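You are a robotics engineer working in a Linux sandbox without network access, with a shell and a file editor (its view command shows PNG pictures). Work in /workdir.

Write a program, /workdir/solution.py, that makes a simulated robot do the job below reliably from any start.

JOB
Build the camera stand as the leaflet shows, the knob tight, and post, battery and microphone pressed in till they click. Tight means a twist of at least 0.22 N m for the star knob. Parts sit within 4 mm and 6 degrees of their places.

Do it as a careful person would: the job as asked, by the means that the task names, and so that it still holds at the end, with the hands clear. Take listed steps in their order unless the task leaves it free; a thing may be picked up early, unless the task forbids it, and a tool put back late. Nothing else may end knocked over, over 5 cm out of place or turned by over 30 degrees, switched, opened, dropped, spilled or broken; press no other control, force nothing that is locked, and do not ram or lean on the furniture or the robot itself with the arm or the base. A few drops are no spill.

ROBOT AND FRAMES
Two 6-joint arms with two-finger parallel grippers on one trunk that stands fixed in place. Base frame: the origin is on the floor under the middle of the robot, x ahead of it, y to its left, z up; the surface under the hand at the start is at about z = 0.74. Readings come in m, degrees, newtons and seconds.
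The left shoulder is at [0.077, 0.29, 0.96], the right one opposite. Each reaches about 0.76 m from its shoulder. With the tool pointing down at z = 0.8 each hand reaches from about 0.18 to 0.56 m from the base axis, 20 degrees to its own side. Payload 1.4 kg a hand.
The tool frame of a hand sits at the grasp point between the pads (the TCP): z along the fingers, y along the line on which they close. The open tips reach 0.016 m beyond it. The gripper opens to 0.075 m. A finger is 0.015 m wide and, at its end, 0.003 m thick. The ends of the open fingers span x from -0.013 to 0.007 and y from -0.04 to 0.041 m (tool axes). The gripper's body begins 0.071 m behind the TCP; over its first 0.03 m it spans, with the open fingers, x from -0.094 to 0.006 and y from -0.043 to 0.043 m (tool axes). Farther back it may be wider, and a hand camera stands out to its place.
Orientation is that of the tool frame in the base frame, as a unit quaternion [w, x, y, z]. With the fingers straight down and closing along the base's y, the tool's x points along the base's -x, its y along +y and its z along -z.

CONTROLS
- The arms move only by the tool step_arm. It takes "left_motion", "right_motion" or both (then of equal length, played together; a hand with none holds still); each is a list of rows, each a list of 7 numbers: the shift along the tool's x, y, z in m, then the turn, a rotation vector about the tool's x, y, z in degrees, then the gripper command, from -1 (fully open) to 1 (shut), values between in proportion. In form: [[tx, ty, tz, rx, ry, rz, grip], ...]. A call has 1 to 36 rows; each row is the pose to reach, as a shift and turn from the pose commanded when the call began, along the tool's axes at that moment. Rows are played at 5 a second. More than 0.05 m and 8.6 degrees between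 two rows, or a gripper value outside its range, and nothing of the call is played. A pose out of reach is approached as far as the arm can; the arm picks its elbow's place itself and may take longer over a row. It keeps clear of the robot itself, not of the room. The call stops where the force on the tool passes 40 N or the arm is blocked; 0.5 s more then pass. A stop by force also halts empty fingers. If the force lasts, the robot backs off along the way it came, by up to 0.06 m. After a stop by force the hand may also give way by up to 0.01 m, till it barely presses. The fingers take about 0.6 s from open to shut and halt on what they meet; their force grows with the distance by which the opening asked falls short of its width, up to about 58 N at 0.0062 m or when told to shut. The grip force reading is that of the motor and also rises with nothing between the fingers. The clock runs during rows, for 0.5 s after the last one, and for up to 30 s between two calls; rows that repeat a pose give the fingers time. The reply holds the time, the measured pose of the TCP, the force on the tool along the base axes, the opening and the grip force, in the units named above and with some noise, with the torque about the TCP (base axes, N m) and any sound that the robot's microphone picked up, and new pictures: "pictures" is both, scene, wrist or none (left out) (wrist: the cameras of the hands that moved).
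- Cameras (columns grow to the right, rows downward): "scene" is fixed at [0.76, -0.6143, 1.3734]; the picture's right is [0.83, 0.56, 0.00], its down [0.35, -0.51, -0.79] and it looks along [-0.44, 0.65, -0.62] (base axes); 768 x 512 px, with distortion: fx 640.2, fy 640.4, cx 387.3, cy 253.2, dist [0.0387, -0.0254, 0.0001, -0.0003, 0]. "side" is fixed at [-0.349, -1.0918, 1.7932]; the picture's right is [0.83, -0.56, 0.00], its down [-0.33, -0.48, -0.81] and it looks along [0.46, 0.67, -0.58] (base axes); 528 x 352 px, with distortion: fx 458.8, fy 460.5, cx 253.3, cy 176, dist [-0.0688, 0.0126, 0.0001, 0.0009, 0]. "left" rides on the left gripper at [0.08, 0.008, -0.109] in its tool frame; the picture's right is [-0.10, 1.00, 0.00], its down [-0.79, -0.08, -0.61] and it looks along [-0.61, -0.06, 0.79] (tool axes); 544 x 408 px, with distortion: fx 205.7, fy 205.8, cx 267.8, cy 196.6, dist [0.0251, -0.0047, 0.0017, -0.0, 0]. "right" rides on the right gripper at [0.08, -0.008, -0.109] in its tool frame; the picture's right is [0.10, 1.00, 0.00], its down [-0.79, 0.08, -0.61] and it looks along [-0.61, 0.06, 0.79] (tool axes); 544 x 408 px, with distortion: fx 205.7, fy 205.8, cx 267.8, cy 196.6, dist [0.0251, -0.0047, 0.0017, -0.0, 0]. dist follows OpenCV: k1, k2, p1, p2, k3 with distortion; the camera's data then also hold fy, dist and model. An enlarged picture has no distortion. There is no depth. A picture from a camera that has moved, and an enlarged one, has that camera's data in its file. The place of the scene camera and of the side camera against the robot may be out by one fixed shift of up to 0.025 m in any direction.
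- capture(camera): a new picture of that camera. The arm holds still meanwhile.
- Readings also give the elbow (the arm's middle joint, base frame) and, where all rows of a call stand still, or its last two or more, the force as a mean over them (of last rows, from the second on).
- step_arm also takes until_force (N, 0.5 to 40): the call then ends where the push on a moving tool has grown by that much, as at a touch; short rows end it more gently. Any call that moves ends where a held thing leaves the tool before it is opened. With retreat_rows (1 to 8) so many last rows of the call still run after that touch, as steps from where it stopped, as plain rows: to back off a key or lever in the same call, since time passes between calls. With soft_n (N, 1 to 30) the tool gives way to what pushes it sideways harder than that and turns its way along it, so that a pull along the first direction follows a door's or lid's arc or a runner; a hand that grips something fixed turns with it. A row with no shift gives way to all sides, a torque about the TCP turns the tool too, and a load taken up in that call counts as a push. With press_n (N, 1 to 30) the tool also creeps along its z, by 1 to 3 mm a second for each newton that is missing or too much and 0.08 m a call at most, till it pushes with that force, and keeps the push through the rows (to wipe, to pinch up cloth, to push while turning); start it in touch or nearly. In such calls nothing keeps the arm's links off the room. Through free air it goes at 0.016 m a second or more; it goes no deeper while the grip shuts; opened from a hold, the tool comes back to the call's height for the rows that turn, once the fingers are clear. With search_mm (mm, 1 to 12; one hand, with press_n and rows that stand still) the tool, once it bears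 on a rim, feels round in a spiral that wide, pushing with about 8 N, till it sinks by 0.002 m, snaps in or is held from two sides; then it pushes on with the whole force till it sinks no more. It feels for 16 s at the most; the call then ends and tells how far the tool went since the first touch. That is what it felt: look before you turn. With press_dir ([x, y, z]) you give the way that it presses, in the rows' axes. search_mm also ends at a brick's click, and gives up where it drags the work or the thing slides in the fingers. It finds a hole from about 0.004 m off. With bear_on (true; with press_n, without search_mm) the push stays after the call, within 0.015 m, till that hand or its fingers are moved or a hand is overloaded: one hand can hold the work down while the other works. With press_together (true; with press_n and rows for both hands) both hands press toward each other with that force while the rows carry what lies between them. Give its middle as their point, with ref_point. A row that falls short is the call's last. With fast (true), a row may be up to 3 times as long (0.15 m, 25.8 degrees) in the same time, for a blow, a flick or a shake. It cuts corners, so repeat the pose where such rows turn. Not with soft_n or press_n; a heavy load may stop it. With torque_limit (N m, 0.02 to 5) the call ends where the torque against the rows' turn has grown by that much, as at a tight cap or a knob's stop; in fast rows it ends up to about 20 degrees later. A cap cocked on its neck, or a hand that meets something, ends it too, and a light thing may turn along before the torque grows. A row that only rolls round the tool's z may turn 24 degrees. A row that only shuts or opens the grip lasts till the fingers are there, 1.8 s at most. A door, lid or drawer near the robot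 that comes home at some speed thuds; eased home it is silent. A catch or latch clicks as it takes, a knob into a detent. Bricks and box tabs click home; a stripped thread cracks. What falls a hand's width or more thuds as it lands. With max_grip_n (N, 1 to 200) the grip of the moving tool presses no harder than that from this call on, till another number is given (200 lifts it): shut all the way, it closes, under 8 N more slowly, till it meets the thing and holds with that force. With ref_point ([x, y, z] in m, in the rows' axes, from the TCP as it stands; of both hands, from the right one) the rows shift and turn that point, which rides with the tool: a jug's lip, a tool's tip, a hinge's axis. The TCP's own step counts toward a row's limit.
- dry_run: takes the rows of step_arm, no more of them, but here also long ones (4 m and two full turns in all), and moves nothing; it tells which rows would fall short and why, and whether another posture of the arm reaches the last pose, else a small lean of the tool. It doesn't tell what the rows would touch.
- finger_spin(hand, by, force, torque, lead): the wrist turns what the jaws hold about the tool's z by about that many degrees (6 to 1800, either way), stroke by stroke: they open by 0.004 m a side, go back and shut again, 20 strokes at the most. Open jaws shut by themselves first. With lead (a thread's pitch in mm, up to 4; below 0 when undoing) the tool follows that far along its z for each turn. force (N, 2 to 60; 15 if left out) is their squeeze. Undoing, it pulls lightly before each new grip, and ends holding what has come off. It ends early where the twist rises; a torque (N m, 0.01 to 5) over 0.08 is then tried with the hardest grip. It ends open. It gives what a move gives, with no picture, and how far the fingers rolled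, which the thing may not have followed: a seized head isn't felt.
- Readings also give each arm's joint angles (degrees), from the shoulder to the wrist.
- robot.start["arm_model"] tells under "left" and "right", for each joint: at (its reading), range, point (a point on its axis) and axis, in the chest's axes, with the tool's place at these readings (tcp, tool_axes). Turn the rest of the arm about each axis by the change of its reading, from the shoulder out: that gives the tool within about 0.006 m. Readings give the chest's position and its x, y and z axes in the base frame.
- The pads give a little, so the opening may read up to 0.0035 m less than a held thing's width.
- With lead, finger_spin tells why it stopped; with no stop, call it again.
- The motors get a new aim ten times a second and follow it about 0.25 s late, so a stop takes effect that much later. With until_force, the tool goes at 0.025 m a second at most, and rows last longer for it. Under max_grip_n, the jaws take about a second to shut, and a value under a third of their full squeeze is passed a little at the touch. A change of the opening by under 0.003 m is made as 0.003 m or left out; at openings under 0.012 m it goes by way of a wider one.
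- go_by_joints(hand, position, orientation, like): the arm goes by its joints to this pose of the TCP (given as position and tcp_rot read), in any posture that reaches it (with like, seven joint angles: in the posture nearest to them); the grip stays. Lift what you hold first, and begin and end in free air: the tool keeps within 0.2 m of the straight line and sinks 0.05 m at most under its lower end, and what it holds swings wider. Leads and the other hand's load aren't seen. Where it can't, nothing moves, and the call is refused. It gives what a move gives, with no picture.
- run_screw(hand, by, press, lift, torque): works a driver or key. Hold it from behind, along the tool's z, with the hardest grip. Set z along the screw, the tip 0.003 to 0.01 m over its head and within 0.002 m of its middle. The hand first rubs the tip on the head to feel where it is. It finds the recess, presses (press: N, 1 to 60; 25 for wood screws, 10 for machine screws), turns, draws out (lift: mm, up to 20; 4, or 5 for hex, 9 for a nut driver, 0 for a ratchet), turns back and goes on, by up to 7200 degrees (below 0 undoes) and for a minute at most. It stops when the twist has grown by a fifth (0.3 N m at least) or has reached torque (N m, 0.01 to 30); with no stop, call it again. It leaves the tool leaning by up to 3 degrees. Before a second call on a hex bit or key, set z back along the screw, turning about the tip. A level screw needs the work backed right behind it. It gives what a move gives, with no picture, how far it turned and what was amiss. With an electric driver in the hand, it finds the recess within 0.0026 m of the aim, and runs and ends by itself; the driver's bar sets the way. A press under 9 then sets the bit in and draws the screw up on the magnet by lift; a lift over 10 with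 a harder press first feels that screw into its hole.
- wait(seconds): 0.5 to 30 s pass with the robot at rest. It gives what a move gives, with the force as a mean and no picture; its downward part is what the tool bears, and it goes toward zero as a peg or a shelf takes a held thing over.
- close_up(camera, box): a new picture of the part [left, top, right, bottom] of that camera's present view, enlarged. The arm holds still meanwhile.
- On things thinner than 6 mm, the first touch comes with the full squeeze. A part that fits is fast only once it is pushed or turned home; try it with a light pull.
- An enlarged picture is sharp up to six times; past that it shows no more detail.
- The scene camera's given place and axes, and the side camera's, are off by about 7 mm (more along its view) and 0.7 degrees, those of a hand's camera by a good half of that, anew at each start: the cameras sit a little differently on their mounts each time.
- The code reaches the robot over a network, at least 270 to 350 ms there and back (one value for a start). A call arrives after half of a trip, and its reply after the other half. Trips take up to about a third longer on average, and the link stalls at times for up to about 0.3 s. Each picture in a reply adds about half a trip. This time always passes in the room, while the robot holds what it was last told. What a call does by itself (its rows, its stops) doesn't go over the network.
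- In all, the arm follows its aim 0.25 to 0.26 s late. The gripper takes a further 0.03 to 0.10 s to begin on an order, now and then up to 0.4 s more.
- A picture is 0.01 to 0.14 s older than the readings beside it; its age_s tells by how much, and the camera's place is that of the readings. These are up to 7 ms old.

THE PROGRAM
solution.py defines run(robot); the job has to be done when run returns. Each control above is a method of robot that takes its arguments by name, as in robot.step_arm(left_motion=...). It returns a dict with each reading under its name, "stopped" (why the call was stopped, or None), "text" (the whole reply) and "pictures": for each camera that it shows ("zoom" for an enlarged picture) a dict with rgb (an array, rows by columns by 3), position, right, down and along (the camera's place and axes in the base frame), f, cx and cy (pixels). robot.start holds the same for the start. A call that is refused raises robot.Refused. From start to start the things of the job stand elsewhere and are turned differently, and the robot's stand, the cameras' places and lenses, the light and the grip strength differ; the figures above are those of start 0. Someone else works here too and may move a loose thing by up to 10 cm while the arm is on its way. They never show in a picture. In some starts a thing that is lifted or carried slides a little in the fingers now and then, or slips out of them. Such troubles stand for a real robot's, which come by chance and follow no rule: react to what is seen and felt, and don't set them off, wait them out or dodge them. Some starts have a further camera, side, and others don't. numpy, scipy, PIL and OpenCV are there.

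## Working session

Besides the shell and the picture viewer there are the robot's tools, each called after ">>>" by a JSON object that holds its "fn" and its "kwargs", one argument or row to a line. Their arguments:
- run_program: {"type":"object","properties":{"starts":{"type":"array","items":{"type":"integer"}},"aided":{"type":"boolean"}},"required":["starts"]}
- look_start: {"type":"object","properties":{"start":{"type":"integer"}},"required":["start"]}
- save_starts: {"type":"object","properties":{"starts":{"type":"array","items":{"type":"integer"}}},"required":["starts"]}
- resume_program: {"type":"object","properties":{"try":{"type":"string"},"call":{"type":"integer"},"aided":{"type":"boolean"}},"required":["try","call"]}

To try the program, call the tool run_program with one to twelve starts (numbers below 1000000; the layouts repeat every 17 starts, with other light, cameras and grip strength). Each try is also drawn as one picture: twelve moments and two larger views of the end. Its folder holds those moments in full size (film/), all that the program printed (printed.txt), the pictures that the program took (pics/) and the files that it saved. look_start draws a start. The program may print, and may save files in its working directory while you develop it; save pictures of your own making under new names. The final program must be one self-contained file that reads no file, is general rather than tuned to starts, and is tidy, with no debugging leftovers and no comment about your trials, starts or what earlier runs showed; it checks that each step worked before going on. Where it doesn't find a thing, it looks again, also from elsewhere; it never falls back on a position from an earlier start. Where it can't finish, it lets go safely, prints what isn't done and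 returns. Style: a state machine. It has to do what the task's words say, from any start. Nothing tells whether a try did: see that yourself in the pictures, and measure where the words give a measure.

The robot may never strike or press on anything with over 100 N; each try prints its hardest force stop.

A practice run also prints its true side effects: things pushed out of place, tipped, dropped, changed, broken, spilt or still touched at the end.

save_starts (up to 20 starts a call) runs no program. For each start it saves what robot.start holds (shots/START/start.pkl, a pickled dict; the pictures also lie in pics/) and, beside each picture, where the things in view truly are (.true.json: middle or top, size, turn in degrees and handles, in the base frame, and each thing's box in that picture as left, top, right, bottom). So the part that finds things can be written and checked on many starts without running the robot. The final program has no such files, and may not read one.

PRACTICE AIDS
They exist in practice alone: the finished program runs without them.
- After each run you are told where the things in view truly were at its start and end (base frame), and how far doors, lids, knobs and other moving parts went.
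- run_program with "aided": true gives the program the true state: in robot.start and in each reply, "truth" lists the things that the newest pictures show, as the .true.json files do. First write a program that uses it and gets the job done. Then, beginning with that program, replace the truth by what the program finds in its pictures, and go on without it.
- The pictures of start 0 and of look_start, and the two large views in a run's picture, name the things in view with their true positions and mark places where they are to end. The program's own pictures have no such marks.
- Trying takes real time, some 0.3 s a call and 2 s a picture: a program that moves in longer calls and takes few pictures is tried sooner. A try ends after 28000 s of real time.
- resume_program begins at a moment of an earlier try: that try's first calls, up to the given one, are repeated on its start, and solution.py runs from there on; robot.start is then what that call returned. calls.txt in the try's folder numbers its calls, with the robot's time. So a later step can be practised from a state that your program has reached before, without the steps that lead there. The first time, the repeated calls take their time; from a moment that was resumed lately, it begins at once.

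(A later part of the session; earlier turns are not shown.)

>>> {"fn": "run_program", "kwargs": {
  "starts": [131,132,133,134,135,136,137,138,139,140,141,142]
}}

```text
start 131: the program ran to its end; ended at 1094 s after 474 calls; force stops 0; side effects: none; picture: runs/037_start131/film.png
truly, at the start (base frame, m): stand plate middle [0.483, -0.112, 0.76], turned -94.0 degrees; ring lamp middle [0.629, -0.106, 0.75], turned -85.0 degrees; square spacer middle [0.41, 0.206, 0.754], turned -160.0 degrees; camera arm middle [0.335, 0.073, 0.75], turned -75.0 degrees; video camera middle [0.349, -0.293, 0.78], turned 119.0 degrees; square post middle [0.51, 0.084, 0.838], turned -67.0 degrees; star knob middle [0.315, -0.168, 0.753], turned 88.0 degrees; camera battery middle [0.486, -0.264, 0.75], turned 110.0 degrees; microphone middle [0.546, 0.137, 0.75], turned 64.0 degrees; post block middle [0.48, 0.071, 0.757], turned -67.0 degrees; swap box lid flap middle [0.49, -0.398, 0.741], turned to 0.0 degrees (shut 90.0, open 0.0); swap box left lid wing middle [0.374, -0.501, 0.741], turned to 0.0 degrees (shut 90.0, open 0.0); swap box lid middle [0.49, -0.504, 0.741], turned to 0.0 degrees (shut 90.0, open 0.0)
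truly, at the end (base frame, m): stand plate middle [0.483, -0.112, 0.76], turned -94.0 degrees; ring lamp middle [0.482, -0.107, 0.862], turned -95.0 degrees; square spacer middle [0.489, -0.037, 0.886], turned 175.0 degrees; camera arm middle [0.483, -0.1, 0.91], turned -95.0 degrees; video camera middle [0.478, -0.146, 0.922], turned -96.0 degrees; square post middle [0.489, -0.037, 0.842], turned -5.0 degrees; star knob middle [0.489, -0.037, 0.933], turned 12.0 degrees; camera battery middle [0.478, -0.146, 0.966], turned 84.0 degrees; microphone middle [0.527, -0.193, 0.802], turned -102.0 degrees; post block middle [0.48, 0.071, 0.757], turned -67.0 degrees; swap box lid flap middle [0.49, -0.398, 0.741], turned to 0.0 degrees (shut 90.0, open 0.0); swap box left lid wing middle [0.374, -0.501, 0.741], turned to 0.0 degrees (shut 90.0, open 0.0); swap box lid middle [0.49, -0.504, 0.741], turned to 0.0 degrees (shut 90.0, open 0.0)
truly, parts that move: swap box lid flap turns from 90 (shut) to 0 (open) degrees: 0 at the start, 0 to 0 on the way, 0 at the end; swap box left lid wing turns from 90 (shut) to 0 (open) degrees: 0 at the start, 0 to 0 on the way, 0 at the end; swap box lid turns from 90 (shut) to 0 (open) degrees: 0 at the start, 0 to 0 on the way, 0 at the end; swap box right lid wing turns from 90 (shut) to 0 (open) degrees: 0 at the start, 0 to 0 on the way, 0 at the end; swap box right back ear turns from 90 (shut) to 0 (open) degrees: 0 at the start, 0 to 0 on the way, 0 at the end; swap box left back ear turns from 90 (shut) to 0 (open) degrees: 0 at the start, 0 to 0 on the way, 0 at the end; swap box back wall turns from 90 (shut) to 0 (open) degrees: -0 at the start, -0 to -0 on the way, -0 at the end

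start 132: the program ran to its end; ended at 1021 s after 461 calls; force stops 0; side effects: none; picture: runs/037_start132/film.png
truly, at the start (base frame, m): stand plate middle [0.441, -0.02, 0.76], turned -91.0 degrees; ring lamp middle [0.607, -0.011, 0.75], turned 91.0 degrees; square spacer middle [0.338, 0.148, 0.754], turned 166.0 degrees; camera arm middle [0.303, -0.089, 0.75], turned -72.0 degrees; video camera middle [0.537, -0.192, 0.78], turned -25.0 degrees; square post middle [0.619, 0.199, 0.838], turned -98.0 degrees; star knob middle [0.375, 0.221, 0.753], turned -31.0 degrees; camera battery middle [0.283, -0.213, 0.75], turned 91.0 degrees; microphone middle [0.541, 0.17, 0.75], turned 97.0 degrees; post block middle [0.587, 0.204, 0.757], turned -98.0 degrees; swap box lid flap middle [0.44, -0.348, 0.741], turned to 0.0 degrees (shut 90.0, open 0.0)
truly, at the end (base frame, m): stand plate middle [0.441, -0.02, 0.76], turned -91.0 degrees; ring lamp middle [0.441, -0.016, 0.862], turned -91.0 degrees; square spacer middle [0.443, 0.055, 0.886], turned 179.0 degrees; camera arm middle [0.441, -0.009, 0.91], turned -91.0 degrees; video camera middle [0.441, -0.056, 0.922], turned -92.0 degrees; square post middle [0.443, 0.055, 0.842], turned -91.0 degrees; star knob middle [0.443, 0.055, 0.933], turned -157.0 degrees; camera battery middle [0.441, -0.056, 0.966], turned 88.0 degrees; microphone middle [0.49, -0.099, 0.802], turned -86.0 degrees; swap box lid flap middle [0.44, -0.348, 0.741], turned to 0.0 degrees (shut 90.0, open 0.0); swap box left lid wing middle [0.324, -0.451, 0.741], turned to 0.0 degrees (shut 90.0, open 0.0); swap box lid middle [0.44, -0.454, 0.741], turned to 0.0 degrees (shut 90.0, open 0.0); post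 block middle [0.586, 0.204, 0.757], turned -98.0 degrees; swap box right lid wing middle [0.556, -0.451, 0.741], turned to 0.0 degrees (shut 90.0, open 0.0)
truly, parts that move: swap box lid flap turns from 90 (shut) to 0 (open) degrees: 0 at the start, 0 to 0 on the way, 0 at the end; swap box left lid wing turns from 90 (shut) to 0 (open) degrees: 0 at the start, 0 to 0 on the way, 0 at the end; swap box lid turns from 90 (shut) to 0 (open) degrees: 0 at the start, 0 to 0 on the way, 0 at the end; swap box left back ear turns from 90 (shut) to 0 (open) degrees: 0 at the start, 0 to 0 on the way, 0 at the end; swap box right lid wing turns from 90 (shut) to 0 (open) degrees: 0 at the start, 0 to 0 on the way, 0 at the end; swap box right back ear turns from 90 (shut) to 0 (open) degrees: 0 at the start, 0 to 0 on the way, 0 at the end; swap box back wall turns from 90 (shut) to 0 (open) degrees: -0 at the start, -0 to -0 on the way, -0 at the end

start 133: the program ran to its end; ended at 1029 s after 467 calls; force stops 0; side effects: none; picture: runs/037_start133/film.png
truly, at the start (base frame, m): stand plate middle [0.371, -0.064, 0.76], turned 92.0 degrees; ring lamp middle [0.529, -0.124, 0.75], turned -87.0 degrees; square spacer middle [0.452, 0.235, 0.754], turned 49.0 degrees; camera arm middle [0.241, -0.14, 0.75], turned -97.0 degrees; video camera middle [0.419, -0.232, 0.78], turned -110.0 degrees; square post middle [0.527, 0.097, 0.838], turned -106.0 degrees; star knob middle [0.346, 0.13, 0.753], turned -132.0 degrees; camera battery middle [0.323, -0.269, 0.75], turned -175.0 degrees; microphone middle [0.479, 0.214, 0.75], turned 132.0 degrees; post block middle [0.496, 0.106, 0.757], turned -106.0 degrees; swap box lid flap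 middle [0.39, -0.398, 0.741], turned to 0.0 degrees (shut 90.0, open 0.0); stand leaflet middle [0.749, -0.109, 0.873], turned -85.0 degrees
truly, at the end (base frame, m): stand plate middle [0.371, -0.064, 0.76], turned 92.0 degrees; ring lamp middle [0.372, -0.069, 0.862], turned 92.0 degrees; square spacer middle [0.374, -0.139, 0.886], turned 2.0 degrees; camera arm middle [0.372, -0.076, 0.91], turned 92.0 degrees; video camera middle [0.37, -0.029, 0.922], turned 92.0 degrees; square post middle [0.374, -0.139, 0.842], turned -178.0 degrees; star knob middle [0.374, -0.139, 0.933], turned 87.0 degrees; camera battery middle [0.37, -0.029, 0.966], turned 92.0 degrees; microphone middle [0.318, 0.012, 0.802], turned 52.0 degrees; swap box lid flap middle [0.39, -0.398, 0.741], turned to 0.0 degrees (shut 90.0, open 0.0); post block middle [0.495, 0.106, 0.757], turned -106.0 degrees; swap box left lid wing middle [0.274, -0.501, 0.741], turned to 0.0 degrees (shut 90.0, open 0.0); swap box lid middle [0.39, -0.504, 0.741], turned to 0.0 degrees (shut 90.0, open 0.0); swap box right lid wing middle [0.506, -0.501, 0.741], turned to 0.0 degrees (shut 90.0, open 0.0)
truly, parts that move: swap box lid flap turns from 90 (shut) to 0 (open) degrees: 0 at the start, 0 to 0 on the way, 0 at the end; swap box left lid wing turns from 90 (shut) to 0 (open) degrees: 0 at the start, 0 to 0 on the way, 0 at the end; swap box lid turns from 90 (shut) to 0 (open) degrees: 0 at the start, 0 to 0 on the way, 0 at the end; swap box right lid wing turns from 90 (shut) to 0 (open) degrees: 0 at the start, 0 to 0 on the way, 0 at the end; swap box back wall turns from 90 (shut) to 0 (open) degrees: -0 at the start, -0 to -0 on the way, -0 at the end; swap box left back ear turns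 from 90 (shut) to 0 (open) degrees: 0 at the start, 0 to 0 on the way, 0 at the end

start 134: the program ran to its end; ended at 1101 s after 477 calls; force stops 0; side effects: none; picture: runs/037_start134/film.png
truly, at the start (base frame, m): stand plate middle [0.48, -0.025, 0.76], turned -90.0 degrees; ring lamp middle [0.658, -0.015, 0.75], turned -65.0 degrees; square spacer middle [0.553, 0.122, 0.754], turned 7.0 degrees; camera arm middle [0.339, 0.032, 0.75], turned -99.0 degrees; video camera middle [0.525, -0.199, 0.78], turned 101.0 degrees; square post middle [0.601, 0.253, 0.838], turned -60.0 degrees; star knob middle [0.39, 0.26, 0.753], turned 93.0 degrees; camera battery middle [0.393, -0.218, 0.75], turned 152.0 degrees; microphone middle [0.688, 0.197, 0.75], turned 16.0 degrees; post block middle [0.573, 0.237, 0.757], turned -60.0 degrees; swap box lid flap middle [0.49, -0.348, 0.741], turned to 0.0 degrees (shut 90.0, open 0.0); swap box left lid wing middle [0.374, -0.451, 0.741], turned to 0.0 degrees (shut 90.0, open 0.0)
truly, at the end (base frame, m): stand plate middle [0.48, -0.025, 0.76], turned -90.0 degrees; ring lamp middle [0.48, -0.02, 0.862], turned -90.0 degrees; square spacer middle [0.48, 0.05, 0.886], turned 90.0 degrees; camera arm middle [0.48, -0.014, 0.91], turned -91.0 degrees; video camera middle [0.478, -0.06, 0.922], turned -91.0 degrees; square post middle [0.48, 0.05, 0.842], turned -90.0 degrees; star knob middle [0.48, 0.05, 0.933], turned -36.0 degrees; camera battery middle [0.478, -0.061, 0.966], turned 89.0 degrees; microphone middle [0.53, -0.103, 0.802], turned -99.0 degrees; swap box left lid wing middle [0.374, -0.451, 0.741], turned to 0.0 degrees (shut 90.0, open 0.0); swap box lid flap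 middle [0.49, -0.348, 0.741], turned to 0.0 degrees (shut 90.0, open 0.0); post block middle [0.572, 0.237, 0.757], turned -60.0 degrees; swap box lid middle [0.49, -0.454, 0.741], turned to 0.0 degrees (shut 90.0, open 0.0); swap box left back ear middle [0.364, -0.566, 0.741], turned to 0.0 degrees (shut 90.0, open 0.0)
truly, parts that move: swap box lid flap turns from 90 (shut) to 0 (open) degrees: 0 at the start, 0 to 0 on the way, 0 at the end; swap box left lid wing turns from 90 (shut) to 0 (open) degrees: 0 at the start, 0 to 0 on the way, 0 at the end; swap box lid turns from 90 (shut) to 0 (open) degrees: 0 at the start, 0 to 0 on the way, 0 at the end; swap box left back ear turns from 90 (shut) to 0 (open) degrees: 0 at the start, 0 to 0 on the way, 0 at the end; swap box right lid wing turns from 90 (shut) to 0 (open) degrees: 0 at the start, 0 to 0 on the way, 0 at the end; swap box back wall turns from 90 (shut) to 0 (open) degrees: -0 at the start, -0 to -0 on the way, -0 at the end; swap box right back ear turns from 90 (shut) to 0 (open) degrees: 0 at the start, 0 to 0 on the way, 0 at the end

start 135: the program ran to its end; ended at 1012 s after 445 calls; force stops 0; side effects: none; picture: runs/037_start135/film.png
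truly, at the start (base frame, m): stand plate middle [0.388, 0.005, 0.76], turned -87.0 degrees; ring lamp middle [0.527, -0.067, 0.75], turned -90.0 degrees; square spacer middle [0.56, 0.07, 0.754], turned -52.0 degrees; camera arm middle [0.248, 0.016, 0.75], turned -79.0 degrees; video camera middle [0.356, -0.225, 0.78], turned 79.0 degrees; square post middle [0.485, 0.18, 0.838], turned -80.0 degrees; star knob middle [0.322, 0.287, 0.753], turned 174.0 degrees; camera battery middle [0.281, -0.142, 0.75], turned 124.0 degrees; microphone middle [0.468, 0.288, 0.75], turned 94.0 degrees; post block middle [0.453, 0.175, 0.757], turned -80.0 degrees; swap box lid flap middle [0.39, -0.348, 0.741], turned to 0.0 degrees (shut 90.0, open 0.0); swap box left lid wing middle [0.274, -0.451, 0.741], turned to 0.0 degrees (shut 90.0, open 0.0)
truly, at the end (base frame, m): stand plate middle [0.388, 0.005, 0.76], turned -87.0 degrees; ring lamp middle [0.388, 0.01, 0.862], turned -87.0 degrees; square spacer middle [0.385, 0.08, 0.886], turned 3.0 degrees; camera arm middle [0.387, 0.017, 0.91], turned -87.0 degrees; video camera middle [0.389, -0.029, 0.922], turned -87.0 degrees; square post middle [0.384, 0.08, 0.842], turned 3.0 degrees; star knob middle [0.384, 0.08, 0.933], turned 30.0 degrees; camera battery middle [0.389, -0.029, 0.966], turned 93.0 degrees; microphone middle [0.442, -0.07, 0.802], turned -65.0 degrees; swap box lid flap middle [0.39, -0.348, 0.741], turned to 0.0 degrees (shut 90.0, open 0.0); post block middle [0.453, 0.175, 0.757], turned -80.0 degrees; swap box left lid wing middle [0.274, -0.451, 0.741], turned to 0.0 degrees (shut 90.0, open 0.0); swap box lid middle [0.39, -0.454, 0.741], turned to 0.0 degrees (shut 90.0, open 0.0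); swap box right lid wing middle [0.506, -0.451, 0.741], turned to 0.0 degrees (shut 90.0, open 0.0); swap box left back ear middle [0.264, -0.566, 0.741], turned to 0.0 degrees (shut 90.0, open 0.0); swap box back wall middle [0.39, -0.565, 0.741], turned to -0.0 degrees (shut 90.0, open 0.0)
truly, parts that move: swap box lid flap turns from 90 (shut) to 0 (open) degrees: 0 at the start, 0 to 0 on the way, 0 at the end; swap box left lid wing turns from 90 (shut) to 0 (open) degrees: 0 at the start, 0 to 0 on the way, 0 at the end; swap box lid turns from 90 (shut) to 0 (open) degrees: 0 at the start, 0 to 0 on the way, 0 at the end; swap box right lid wing turns from 90 (shut) to 0 (open) degrees: 0 at the start, 0 to 0 on the way, 0 at the end; swap box left back ear turns from 90 (shut) to 0 (open) degrees: 0 at the start, 0 to 0 on the way, 0 at the end; swap box back wall turns from 90 (shut) to 0 (open) degrees: -0 at the start, -0 to -0 on the way, -0 at the end

start 136: the program ran to its end; ended at 1009 s after 430 calls; force stops 0; side effects: none; picture: runs/037_start136/film.png
truly, at the start (base frame, m): stand plate middle [0.41, -0.085, 0.76], turned -85.0 degrees; ring lamp middle [0.597, -0.044, 0.75], turned -113.0 degrees; square spacer middle [0.385, 0.208, 0.754], turned 133.0 degrees; camera arm middle [0.279, 0.049, 0.75], turned 87.0 degrees; video camera middle [0.366, -0.29, 0.78], turned 11.0 degrees; square post middle [0.539, 0.217, 0.838], turned -59.0 degrees; star knob middle [0.438, 0.076, 0.753], turned -103.0 degrees; camera battery middle [0.591, -0.193, 0.75], turned 155.0 degrees; microphone middle [0.255, 0.173, 0.75], turned -16.0 degrees; swap box lid flap middle [0.44, -0.398, 0.741], turned to 0.0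 degrees (shut 90.0, open 0.0); post block middle [0.511, 0.2, 0.757], turned -59.0 degrees; swap box left lid wing middle [0.324, -0.501, 0.741], turned to 0.0 degrees (shut 90.0, open 0.0); swap box lid middle [0.44, -0.504, 0.741], turned to 0.0 degrees (shut 90.0, open 0.0); swap box right lid wing middle [0.556, -0.501, 0.741], turned to 0.0 degrees (shut 90.0, open 0.0)
truly, at the end (base frame, m): stand plate middle [0.41, -0.085, 0.76], turned -85.0 degrees; ring lamp middle [0.41, -0.08, 0.862], turned -85.0 degrees; square spacer middle [0.404, -0.01, 0.886], turned 95.0 degrees; camera arm middle [0.41, -0.073, 0.91], turned -85.0 degrees; video camera middle [0.413, -0.12, 0.922], turned -85.0 degrees; square post middle [0.404, -0.01, 0.842], turned -175.0 degrees; star knob middle [0.404, -0.01, 0.933], turned 149.0 degrees; camera battery middle [0.413, -0.12, 0.966], turned 95.0 degrees; microphone middle [0.467, -0.158, 0.802], turned -77.0 degrees; post block middle [0.511, 0.2, 0.757], turned -59.0 degrees; swap box lid flap middle [0.44, -0.398, 0.741], turned to 0.0 degrees (shut 90.0, open 0.0); swap box left lid wing middle [0.324, -0.501, 0.741], turned to 0.0 degrees (shut 90.0, open 0.0); swap box lid middle [0.44, -0.504, 0.741], turned to 0.0 degrees (shut 90.0, open 0.0)
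truly, parts that move: swap box lid flap turns from 90 (shut) to 0 (open) degrees: 0 at the start, 0 to 0 on the way, 0 at the end; swap box left lid wing turns from 90 (shut) to 0 (open) degrees: 0 at the start, 0 to 0 on the way, 0 at the end; swap box lid turns from 90 (shut) to 0 (open) degrees: 0 at the start, 0 to 0 on the way, 0 at the end; swap box right lid wing turns from 90 (shut) to 0 (open) degrees: 0 at the start, 0 to 0 on the way, 0 at the end; swap box left back ear turns from 90 (shut) to 0 (open) degrees: 0 at the start, 0 to 0 on the way, 0 at the end; swap box back wall turns from 90 (shut) to 0 (open) degrees: -0 at the start, -0 to -0 on the way, -0 at the end; swap box right back ear turns from 90 (shut) to 0 (open) degrees: 0 at the start, 0 to 0 on the way, 0 at the end

start 137: the program ran to its end; ended at 985 s after 445 calls; force stops 0; side effects: none; picture: runs/037_start137/film.png
truly, at the start (base frame, m): stand plate middle [0.439, 0.068, 0.76], turned -89.0 degrees; ring lamp middle [0.581, 0.158, 0.75], turned 93.0 degrees; square spacer middle [0.287, 0.274, 0.754], turned 108.0 degrees; camera arm middle [0.291, 0.051, 0.75], turned 82.0 degrees; video camera middle [0.587, -0.118, 0.78], turned -48.0 degrees; square post middle [0.581, 0.353, 0.838], turned -86.0 degrees; star knob middle [0.392, 0.23, 0.753], turned -75.0 degrees; camera battery middle [0.374, -0.082, 0.75], turned 89.0 degrees; microphone middle [0.388, 0.329, 0.75], turned 81.0 degrees; swap box lid flap middle [0.44, -0.248, 0.741], turned to 0.0 degrees (shut 90.0, open 0.0); post block middle [0.548, 0.351, 0.757], turned -86.0 degrees; swap box left lid wing middle [0.324, -0.351, 0.741], turned to 0.0 degrees (shut 90.0, open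 0.0); swap box lid middle [0.44, -0.354, 0.741], turned to 0.0 degrees (shut 90.0, open 0.0)
truly, at the end (base frame, m): stand plate middle [0.439, 0.068, 0.76], turned -89.0 degrees; ring lamp middle [0.439, 0.073, 0.862], turned -89.0 degrees; square spacer middle [0.438, 0.143, 0.886], turned -179.0 degrees; camera arm middle [0.439, 0.08, 0.91], turned -89.0 degrees; video camera middle [0.438, 0.034, 0.922], turned -89.0 degrees; square post middle [0.438, 0.143, 0.842], turned -89.0 degrees; star knob middle [0.438, 0.143, 0.933], turned 84.0 degrees; camera battery middle [0.438, 0.034, 0.966], turned 91.0 degrees; microphone middle [0.489, -0.009, 0.802], turned -65.0 degrees; swap box left lid wing middle [0.324, -0.351, 0.741], turned to 0.0 degrees (shut 90.0, open 0.0); swap box lid flap middle [0.44, -0.248, 0.741], turned to 0.0 degrees (shut 90.0, open 0.0); swap box lid middle [0.44, -0.354, 0.741], turned to 0.0 degrees (shut 90.0, open 0.0); swap box left back ear middle [0.314, -0.466, 0.741], turned to 0.0 degrees (shut 90.0, open 0.0); swap box back wall middle [0.44, -0.465, 0.741], turned to -0.0 degrees (shut 90.0, open 0.0); post block middle [0.548, 0.351, 0.757], turned -86.0 degrees; swap box right lid wing middle [0.556, -0.351, 0.741], turned to 0.0 degrees (shut 90.0, open 0.0)
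truly, parts that move: swap box lid flap turns from 90 (shut) to 0 (open) degrees: 0 at the start, 0 to 0 on the way, 0 at the end; swap box left lid wing turns from 90 (shut) to 0 (open) degrees: 0 at the start, 0 to 0 on the way, 0 at the end; swap box lid turns from 90 (shut) to 0 (open) degrees: 0 at the start, 0 to 0 on the way, 0 at the end; swap box left back ear turns from 90 (shut) to 0 (open) degrees: 0 at the start, 0 to 0 on the way, 0 at the end; swap box back wall turns from 90 (shut) to 0 (open) degrees: -0 at the start, -0 to -0 on the way, -0 at the end; swap box right lid wing turns from 90 (shut) to 0 (open) degrees: 0 at the start, 0 to 0 on the way, 0 at the end; swap box left side turns from 90 (shut) to 0 (open) degrees: 0 at the start, 0 to 0 on the way, 0 at the end; swap box right back ear turns from 90 (shut) to 0 (open) degrees: 0 at the start, 0 to 0 on the way, 0 at the end

start 138: the program ran to its end; ended at 985 s after 444 calls; force stops 0; side effects: none; picture: runs/037_start138/film.png
truly, at the start (base frame, m): stand plate middle [0.473, -0.063, 0.76], turned 87.0 degrees; ring lamp middle [0.635, -0.047, 0.75], turned 78.0 degrees; square spacer middle [0.436, 0.076, 0.754], turned -164.0 degrees; camera arm middle [0.337, -0.071, 0.75], turned -81.0 degrees; video camera middle [0.456, -0.254, 0.78], turned -174.0 degrees; square post middle [0.508, 0.164, 0.838], turned -96.0 degrees; star knob middle [0.72, 0.242, 0.753], turned 37.0 degrees; camera battery middle [0.333, 0.07, 0.75], turned -144.0 degrees; microphone middle [0.672, 0.137, 0.75], turned 176.0 degrees; post block middle [0.476, 0.167, 0.757], turned -96.0 degrees; swap box lid flap middle [0.49, -0.348, 0.741], turned to 0.0 degrees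 (shut 90.0, open 0.0); swap box left lid wing middle [0.374, -0.451, 0.741], turned to 0.0 degrees (shut 90.0, open 0.0); swap box lid middle [0.49, -0.454, 0.741], turned to 0.0 degrees (shut 90.0, open 0.0)
truly, at the end (base frame, m): stand plate middle [0.473, -0.063, 0.76], turned 87.0 degrees; ring lamp middle [0.472, -0.068, 0.862], turned 87.0 degrees; square spacer middle [0.468, -0.138, 0.886], turned 177.0 degrees; camera arm middle [0.471, -0.074, 0.91], turned 87.0 degrees; video camera middle [0.473, -0.028, 0.922], turned 87.0 degrees; square post middle [0.468, -0.138, 0.842], turned 177.0 degrees; star knob middle [0.468, -0.138, 0.933], turned -100.0 degrees; camera battery middle [0.473, -0.027, 0.966], turned -93.0 degrees; microphone middle [0.427, 0.018, 0.802], turned 176.0 degrees; post block middle [0.475, 0.167, 0.757], turned -95.0 degrees; swap box left lid wing middle [0.374, -0.451, 0.741], turned to 0.0 degrees (shut 90.0, open 0.0); swap box lid flap middle [0.49, -0.348, 0.741], turned to 0.0 degrees (shut 90.0, open 0.0); swap box lid middle [0.49, -0.454, 0.741], turned to 0.0 degrees (shut 90.0, open 0.0); swap box left back ear middle [0.364, -0.566, 0.741], turned to 0.0 degrees (shut 90.0, open 0.0)
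truly, parts that move: swap box lid flap turns from 90 (shut) to 0 (open) degrees: 0 at the start, 0 to 0 on the way, 0 at the end; swap box left lid wing turns from 90 (shut) to 0 (open) degrees: 0 at the start, 0 to 0 on the way, 0 at the end; swap box lid turns from 90 (shut) to 0 (open) degrees: 0 at the start, 0 to 0 on the way, 0 at the end; swap box left back ear turns from 90 (shut) to 0 (open) degrees: 0 at the start, 0 to 0 on the way, 0 at the end; swap box right lid wing turns from 90 (shut) to 0 (open) degrees: 0 at the start, 0 to 0 on the way, 0 at the end; swap box back wall turns from 90 (shut) to 0 (open) degrees: -0 at the start, -0 to -0 on the way, -0 at the end; swap box right back ear turns from 90 (shut) to 0 (open) degrees: 0 at the start, 0 to 0 on the way, 0 at the end

start 139: the program ran to its end; ended at 940 s after 402 calls; force stops 0; side effects: none; picture: runs/037_start139/film.png
truly, at the start (base frame, m): stand plate middle [0.466, -0.078, 0.76], turned -89.0 degrees; ring lamp middle [0.649, -0.223, 0.75], turned -105.0 degrees; square spacer middle [0.506, 0.31, 0.754], turned -74.0 degrees; camera arm middle [0.326, -0.105, 0.75], turned -89.0 degrees; video camera middle [0.43, -0.336, 0.78], turned -89.0 degrees; square post middle [0.601, 0.118, 0.838], turned -83.0 degrees; star knob middle [0.529, 0.218, 0.753], turned 156.0 degrees; camera battery middle [0.605, 0.008, 0.75], turned -4.0 degrees; microphone middle [0.304, 0.176, 0.75], turned 156.0 degrees; swap box left lid wing middle [0.374, -0.501, 0.741], turned to 0.0 degrees (shut 90.0, open 0.0); post block middle [0.569, 0.114, 0.757], turned -83.0 degrees; swap box left back ear middle [0.364, -0.616, 0.741], turned to 0.0 degrees (shut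 90.0, open 0.0); swap box lid flap middle [0.49, -0.398, 0.741], turned to 0.0 degrees (shut 90.0, open 0.0); swap box lid middle [0.49, -0.504, 0.741], turned to 0.0 degrees (shut 90.0, open 0.0); swap box back wall middle [0.49, -0.615, 0.741], turned to -0.0 degrees (shut 90.0, open 0.0); swap box left side middle [0.364, -0.732, 0.741], turned to 0.0 degrees (shut 90.0, open 0.0)
truly, at the end (base frame, m): stand plate middle [0.466, -0.078, 0.76], turned -89.0 degrees; ring lamp middle [0.466, -0.073, 0.862], turned -89.0 degrees; square spacer middle [0.465, -0.003, 0.886], turned -89.0 degrees; camera arm middle [0.465, -0.066, 0.91], turned -90.0 degrees; video camera middle [0.466, -0.113, 0.922], turned -89.0 degrees; square post middle [0.465, -0.003, 0.842], turned -89.0 degrees; star knob middle [0.465, -0.003, 0.933], turned 21.0 degrees; camera battery middle [0.466, -0.113, 0.966], turned -89.0 degrees; microphone middle [0.517, -0.155, 0.802], turned -81.0 degrees; swap box lid flap middle [0.49, -0.398, 0.741], turned to 0.0 degrees (shut 90.0, open 0.0); swap box left lid wing middle [0.374, -0.501, 0.741], turned to 0.0 degrees (shut 90.0, open 0.0); post block middle [0.568, 0.114, 0.757], turned -83.0 degrees; swap box lid middle [0.49, -0.504, 0.741], turned to 0.0 degrees (shut 90.0, open 0.0)
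truly, parts that move: swap box left lid wing turns from 90 (shut) to 0 (open) degrees: 0 at the start, 0 to 0 on the way, 0 at the end; swap box left back ear turns from 90 (shut) to 0 (open) degrees: 0 at the start, 0 to 0 on the way, 0 at the end; swap box lid flap turns from 90 (shut) to 0 (open) degrees: 0 at the start, 0 to 0 on the way, 0 at the end; swap box lid turns from 90 (shut) to 0 (open) degrees: 0 at the start, 0 to 0 on the way, 0 at the end; swap box back wall turns from 90 (shut) to 0 (open) degrees: -0 at the start, -0 to -0 on the way, -0 at the end; swap box left side turns from 90 (shut) to 0 (open) degrees: 0 at the start, 0 to 0 on the way, 0 at the end; swap box right lid wing turns from 90 (shut) to 0 (open) degrees: 0 at the start, 0 to 0 on the way, 0 at the end; swap box right back ear turns from 90 (shut) to 0 (open) degrees: 0 at the start, 0 to 0 on the way, 0 at the end

start 140: the program ran to its end; ended at 1970 s after 999 calls; force stops 0; side effects: rig battery on the floor; picture: runs/037_start140/film.png
truly, at the start (base frame, m): stand plate middle [0.402, -0.168, 0.76], turned 77.0 degrees; ring lamp middle [0.592, -0.033, 0.75], turned -76.0 degrees; square spacer middle [0.465, 0.12, 0.754], turned -59.0 degrees; camera arm middle [0.373, 0.302, 0.75], turned 15.0 degrees; video camera middle [0.562, -0.214, 0.78], turned -92.0 degrees; square post middle [0.555, 0.211, 0.838], turned -90.0 degrees; star knob middle [0.56, 0.137, 0.753], turned 65.0 degrees; camera battery middle [0.31, 0.033, 0.75], turned -74.0 degrees; microphone middle [0.563, 0.279, 0.75], turned 130.0 degrees; swap box lid flap middle [0.44, -0.348, 0.741], turned to 0.0 degrees (shut 90.0, open 0.0); post block middle [0.523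, 0.211, 0.757], turned -90.0 degrees; swap box left lid wing middle [0.324, -0.451, 0.741], turned to 0.0 degrees (shut 90.0, open 0.0); swap box lid middle [0.44, -0.454, 0.741], turned to 0.0 degrees (shut 90.0, open 0.0)
truly, at the end (base frame, m): stand plate middle [0.402, -0.168, 0.76], turned 77.0 degrees; ring lamp middle [0.401, -0.173, 0.862], turned 77.0 degrees; square spacer middle [0.386, -0.241, 0.886], turned -103.0 degrees; camera arm middle [0.399, -0.179, 0.91], turned 77.0 degrees; video camera middle [0.409, -0.134, 0.922], turned 77.0 degrees; square post middle [0.385, -0.241, 0.842], turned 167.0 degrees; star knob middle [0.385, -0.241, 0.933], turned -108.0 degrees; camera battery middle [-0.716, -1.12, 0.01], turned -69.0 degrees; microphone middle [0.563, 0.279, 0.75], turned 130.0 degrees; swap box lid flap middle [0.44, -0.348, 0.741], turned to 0.0 degrees (shut 90.0, open 0.0); swap box left lid wing middle [0.324, -0.451, 0.741], turned to 0.0 degrees (shut 90.0, open 0.0); post block middle [0.522, 0.212, 0.757], turned -90.0 degrees; swap box lid middle [0.44, -0.454, 0.741], turned to 0.0 degrees (shut 90.0, open 0.0); swap box left back ear middle [0.314, -0.566, 0.741], turned to 0.0 degrees (shut 90.0, open 0.0); swap box right lid wing middle [0.556, -0.451, 0.741], turned to 0.0 degrees (shut 90.0, open 0.0); swap box back wall middle [0.44, -0.565, 0.741], turned to -0.0 degrees (shut 90.0, open 0.0)
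truly, parts that move: swap box lid flap turns from 90 (shut) to 0 (open) degrees: 0 at the start, 0 to 0 on the way, 0 at the end; swap box left lid wing turns from 90 (shut) to 0 (open) degrees: 0 at the start, 0 to 0 on the way, 0 at the end; swap box lid turns from 90 (shut) to 0 (open) degrees: 0 at the start, 0 to 0 on the way, 0 at the end; swap box left back ear turns from 90 (shut) to 0 (open) degrees: 0 at the start, 0 to 0 on the way, 0 at the end; swap box right lid wing turns from 90 (shut) to 0 (open) degrees: 0 at the start, 0 to 0 on the way, 0 at the end; swap box back wall turns from 90 (shut) to 0 (open) degrees: -0 at the start, -0 to -0 on the way, -0 at the end; swap box right back ear turns from 90 (shut) to 0 (open) degrees: 0 at the start, 0 to 0 on the way, 0 at the end; swap box left side turns from 90 (shut) to 0 (open) degrees: 0 at the start, 0 to 0 on the way, 0 at the end
Not done: the battery is not mounted, the microphone is not mounted

start 141: the program ran to its end; ended at 1093 s after 484 calls; force stops 0; side effects: none; picture: runs/037_start141/film.png
truly, at the start (base frame, m): stand plate middle [0.482, 0.038, 0.76], turned -95.0 degrees; ring lamp middle [0.636, 0.009, 0.75], turned -95.0 degrees; square spacer middle [0.678, 0.173, 0.754], turned 165.0 degrees; camera arm middle [0.334, 0.051, 0.75], turned 110.0 degrees; video camera middle [0.558, -0.199, 0.78], turned 152.0 degrees; square post middle [0.592, 0.191, 0.838], turned -88.0 degrees; star knob middle [0.426, 0.184, 0.753], turned 169.0 degrees; camera battery middle [0.437, -0.156, 0.75], turned 126.0 degrees; microphone middle [0.548, 0.235, 0.75], turned 72.0 degrees; swap box left lid wing middle [0.374, -0.401, 0.741], turned to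 0.0 degrees (shut 90.0, open 0.0); swap box left back ear middle [0.364, -0.516, 0.741], turned to 0.0 degrees (shut 90.0, open 0.0); swap box lid middle [0.49, -0.404, 0.741], turned to 0.0 degrees (shut 90.0, open 0.0); swap box left side middle [0.364, -0.632, 0.741], turned to 0.0 degrees (shut 90.0, open 0.0); swap box back wall middle [0.49, -0.515, 0.741], turned to -0.0 degrees (shut 90.0, open 0.0); post block middle [0.56, 0.19, 0.757], turned -88.0 degrees; swap box lid flap middle [0.49, -0.298, 0.741], turned to 0.0 degrees (shut 90.0, open 0.0)
truly, at the end (base frame, m): stand plate middle [0.482, 0.038, 0.76], turned -95.0 degrees; ring lamp middle [0.483, 0.042, 0.862], turned -95.0 degrees; square spacer middle [0.49, 0.112, 0.886], turned 175.0 degrees; camera arm middle [0.484, 0.049, 0.91], turned -95.0 degrees; video camera middle [0.479, 0.003, 0.922], turned -95.0 degrees; square post middle [0.489, 0.112, 0.842], turned -95.0 degrees; star knob middle [0.489, 0.112, 0.933], turned 78.0 degrees; camera battery middle [0.479, 0.003, 0.966], turned 85.0 degrees; microphone middle [0.525, -0.045, 0.802], turned -72.0 degrees; swap box left lid wing middle [0.374, -0.401, 0.741], turned to 0.0 degrees (shut 90.0, open 0.0); swap box lid flap middle [0.49, -0.298, 0.741], turned to 0.0 degrees (shut 90.0, open 0.0); swap box lid middle [0.49, -0.404, 0.741], turned to 0.0 degrees (shut 90.0, open 0.0); post block middle [0.559, 0.19, 0.757], turned -88.0 degrees; swap box left back ear middle [0.364, -0.516, 0.741], turned to 0.0 degrees (shut 90.0, open 0.0); swap box back wall middle [0.49, -0.515, 0.741], turned to -0.0 degrees (shut 90.0, open 0.0)
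truly, parts that move: swap box left lid wing turns from 90 (shut) to 0 (open) degrees: 0 at the start, 0 to 0 on the way, 0 at the end; swap box left back ear turns from 90 (shut) to 0 (open) degrees: 0 at the start, 0 to 0 on the way, 0 at the end; swap box lid turns from 90 (shut) to 0 (open) degrees: 0 at the start, 0 to 0 on the way, 0 at the end; swap box left side turns from 90 (shut) to 0 (open) degrees: 0 at the start, 0 to 0 on the way, 0 at the end; swap box back wall turns from 90 (shut) to 0 (open) degrees: -0 at the start, -0 to -0 on the way, -0 at the end; swap box lid flap turns from 90 (shut) to 0 (open) degrees: 0 at the start, 0 to 0 on the way, 0 at the end; swap box right lid wing turns from 90 (shut) to 0 (open) degrees: 0 at the start, 0 to 0 on the way, 0 at the end; swap box right back ear turns from 90 (shut) to 0 (open) degrees: 0 at the start, 0 to 0 on the way, 0 at the end

start 142: the program ran to its end; ended at 876 s after 409 calls; force stops 0; side effects: none; picture: runs/037_start142/film.png
truly, at the start (base frame, m): stand plate middle [0.386, 0.012, 0.76], turned -85.0 degrees; ring lamp middle [0.548, 0.002, 0.75], turned -83.0 degrees; square spacer middle [0.249, 0.205, 0.754], turned -58.0 degrees; camera arm middle [0.247, -0.092, 0.75], turned -80.0 degrees; video camera middle [0.408, -0.192, 0.78], turned -119.0 degrees; square post middle [0.53, 0.218, 0.838], turned -91.0 degrees; star knob middle [0.58, 0.32, 0.753], turned 129.0 degrees; camera battery middle [0.515, -0.151, 0.75], turned -57.0 degrees; microphone middle [0.501, 0.161, 0.75], turned 50.0 degrees; post block middle [0.497, 0.218, 0.757], turned -91.0 degrees; swap box lid flap middle [0.39, -0.348, 0.741], turned to 0.0 degrees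 (shut 90.0, open 0.0); swap box left lid wing middle [0.274, -0.451, 0.741], turned to 0.0 degrees (shut 90.0, open 0.0)
truly, at the end (base frame, m): stand plate middle [0.386, 0.012, 0.76], turned -85.0 degrees; ring lamp middle [0.385, 0.016, 0.862], turned -86.0 degrees; square spacer middle [0.38, 0.086, 0.886], turned -86.0 degrees; camera arm middle [0.385, 0.023, 0.91], turned -86.0 degrees; video camera middle [0.389, -0.024, 0.922], turned -86.0 degrees; square post middle [0.38, 0.086, 0.842], turned -86.0 degrees; star knob middle [0.38, 0.086, 0.933], turned -28.0 degrees; camera battery middle [0.389, -0.024, 0.966], turned -86.0 degrees; microphone middle [0.443, -0.062, 0.802], turned 74.0 degrees; swap box lid flap middle [0.39, -0.348, 0.741], turned to 0.0 degrees (shut 90.0, open 0.0); post block middle [0.497, 0.219, 0.757], turned -91.0 degrees; swap box left lid wing middle [0.274, -0.451, 0.741], turned to 0.0 degrees (shut 90.0, open 0.0); swap box lid middle [0.39, -0.454, 0.741], turned to 0.0 degrees (shut 90.0, open 0.0); swap box right lid wing middle [0.506, -0.451, 0.741], turned to 0.0 degrees (shut 90.0, open 0.0); swap box left back ear middle [0.264, -0.566, 0.741], turned to 0.0 degrees (shut 90.0, open 0.0); swap box back wall middle [0.39, -0.565, 0.741], turned to -0.0 degrees (shut 90.0, open 0.0)
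truly, parts that move: swap box lid flap turns from 90 (shut) to 0 (open) degrees: 0 at the start, 0 to 0 on the way, 0 at the end; swap box left lid wing turns from 90 (shut) to 0 (open) degrees: 0 at the start, 0 to 0 on the way, 0 at the end; swap box lid turns from 90 (shut) to 0 (open) degrees: 0 at the start, 0 to 0 on the way, 0 at the end; swap box right lid wing turns from 90 (shut) to 0 (open) degrees: 0 at the start, 0 to 0 on the way, 0 at the end; swap box left back ear turns from 90 (shut) to 0 (open) degrees: 0 at the start, 0 to 0 on the way, 0 at the end; swap box back wall turns from 90 (shut) to 0 (open) degrees: -0 at the start, -0 to -0 on the way, -0 at the end; swap box right back ear turns from 90 (shut) to 0 (open) degrees: 0 at the start, 0 to 0 on the way, 0 at the end
```

```bash
cd /workdir/runs; for d in 037_start*; do echo $d; grep -E "slid|shifted|trouble|Trouble|hitch" $d/log.txt | head -12; done
```

```text
037_start131
391   shifted arm plate scene gate 6.7 least 0.54 wide 0.71
037_start132
160   shifted lamp lamp right gate 1.7 least 0.24 wide 0.54
180   shifted lamp lamp scene gate 1.3 least 0.58 wide 0.63
358   shifted spacer plate left gate 0.6 least 0.64 wide 0.78
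774   shifted camera camera right gate 1.0 least 0.22 wide 0.54
782   shifted camera camera scene gate 6.1 least 0.47 wide 0.66
037_start133
344   shifted block block right gate 1.6 least 0.48 wide 0.69
344   shifted knob knob right gate 1.2 least 0.62 wide 0.80
344   shifted knob knob scene gate 7.0 least 0.61 wide 0.72
365   shifted arm plate right gate 5.0 least 0.59 wide 0.69
777   shifted arm plate right gate 5.3 least 0.60 wide 0.84
777   shifted camera camera scene gate 2.0 least 0.42 wide 0.56
784   shifted camera camera scene gate 10.4 least 0.25 wide 0.59
884   shifted camera plate right gate 2.5 least 0.34 wide 0.70
037_start134
232   shifted spacer spacer left gate 1.3 least 0.72 wide 0.82
312   shifted spacer plate left gate 6.8 least 0.57 wide 0.82
324   shifted arm arm scene gate 4.8 least 0.55 wide 0.76
859   shifted camera camera scene gate 1.3 least 0.62 wide 0.65
037_start135
150   shifted lamp lamp left gate 0.9 least 0.58 wide 0.59
302   shifted arm arm scene gate 2.4 least 0.62 wide 0.64
762   shifted camera camera scene gate 8.2 least 0.30 wide 0.68
867   shifted battery plate scene gate 6.4 least 0.54 wide 0.70
1010   shifted battery plate scene gate 1.7 least 0.51 wide 0.73
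037_start136
304   shifted spacer plate right gate 6.0 least 0.71 wide 0.86
311   shifted arm arm scene gate 6.4 least 0.41 wide 0.74
372   shifted arm plate left gate 5.5 least 0.54 wide 0.71
379   shifted arm plate left gate 0.6 least 0.57 wide 0.70
720   shifted lamp plate scene gate 6.0 least 0.27 wide 0.56
798   shifted battery battery right gate 1.4 least 0.79 wide 0.89
798   shifted battery battery scene gate 5.0 least 0.68 wide 0.80
803   shifted battery battery right gate 1.1 least 0.75 wide 0.87
842   shifted battery battery scene gate 5.2 least 0.47 wide 0.62
854   shifted battery plate scene gate 12.6 least 0.27 wide 0.61
965   shifted microphone microphone scene gate 4.9 least 0.50 wide 0.64
037_start137
88   shifted post post scene gate 7.7 least 0.67 wide 0.90
153   shifted lamp lamp left gate 2.6 least 0.63 wide 0.65
337   shifted arm arm scene gate 5.7 least 0.55 wide 0.75
736   shifted camera camera right gate 1.2 least 0.50 wide 0.62
749   shifted camera camera scene gate 1.4 least 0.52 wide 0.65
762   shifted arm plate right gate 2.7 least 0.57 wide 0.67
786   shifted camera plate scene gate 7.9 least 0.43 wide 0.54
037_start138
205   shifted spacer spacer right gate 0.9 least 0.68 wide 0.84
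235   shifted spacer spacer scene gate 2.7 least 0.28 wide 0.86
235   shifted post plate left gate 8.6 least 0.39 wide 0.63
261   shifted spacer plate scene gate 7.3 least 0.76 wide 0.87
311   shifted arm arm left gate 1.1 least 0.08 wide 0.73
317   shifted spacer plate side gate 6.3 least 0.52 wide 0.84
742   shifted block block right gate 2.0 least 0.27 wide 0.64
742   shifted camera camera scene gate 6.2 least 0.61 wide 0.62
749   shifted arm plate scene gate 4.0 least 0.63 wide 0.65
755   shifted arm plate right gate 1.5 least 0.62 wide 0.78
755   shifted arm plate scene gate 13.1 least 0.56 wide 0.66
761   shifted arm plate right gate 2.0 least 0.63 wide 0.75
037_start139
0   shifted block block right gate 4.2 least 0.63 wide 0.64
84   shifted post post scene gate 3.2 least 0.83 wide 0.93
89   shifted post post scene gate 6.0 least 0.78 wide 0.93
802   shifted block block left gate 2.1 least 0.57 wide 0.67
802   shifted battery battery left gate 3.5 least 0.57 wide 0.73
037_start140
0   shifted block block left gate 4.2 least 0.32 wide 0.54
165   shifted lamp lamp scene gate 1.3 least 0.31 wide 0.54
277   shifted spacer spacer right gate 0.6 least 0.27 wide 0.80
387   shifted arm arm right gate 1.0 least 0.57 wide 0.71
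442   shifted knob knob right gate 1.7 least 0.54 wide 0.65
883   shifted camera camera right gate 1.6 least 0.21 wide 0.56
883 !! MISHAP the camera has slid in the fingers
037_start141
193   shifted lamp lamp right gate 2.8 least 0.24 wide 0.52
203   shifted lamp lamp scene gate 3.4 least 0.45 wide 0.57
317   shifted spacer spacer left gate 1.9 least 0.64 wide 0.75
404   shifted arm arm scene gate 4.5 least 0.59 wide 0.69
404   shifted arm arm right gate 5.9 least 0.58 wide 0.73
444   shifted knob knob left gate 1.9 least 0.65 wide 0.76
880   shifted arm plate left gate 7.6 least 0.50 wide 0.61
940   shifted camera plate scene gate 3.8 least 0.35 wide 0.77
037_start142
82   shifted post post scene gate 4.6 least 0.70 wide 0.85
214   shifted plate plate left gate 1.7 least 0.42 wide 0.55
214   shifted lamp plate left gate 1.4 least 0.42 wide 0.86
837   shifted microphone microphone scene gate 0.8 least 0.53 wide 0.65
```

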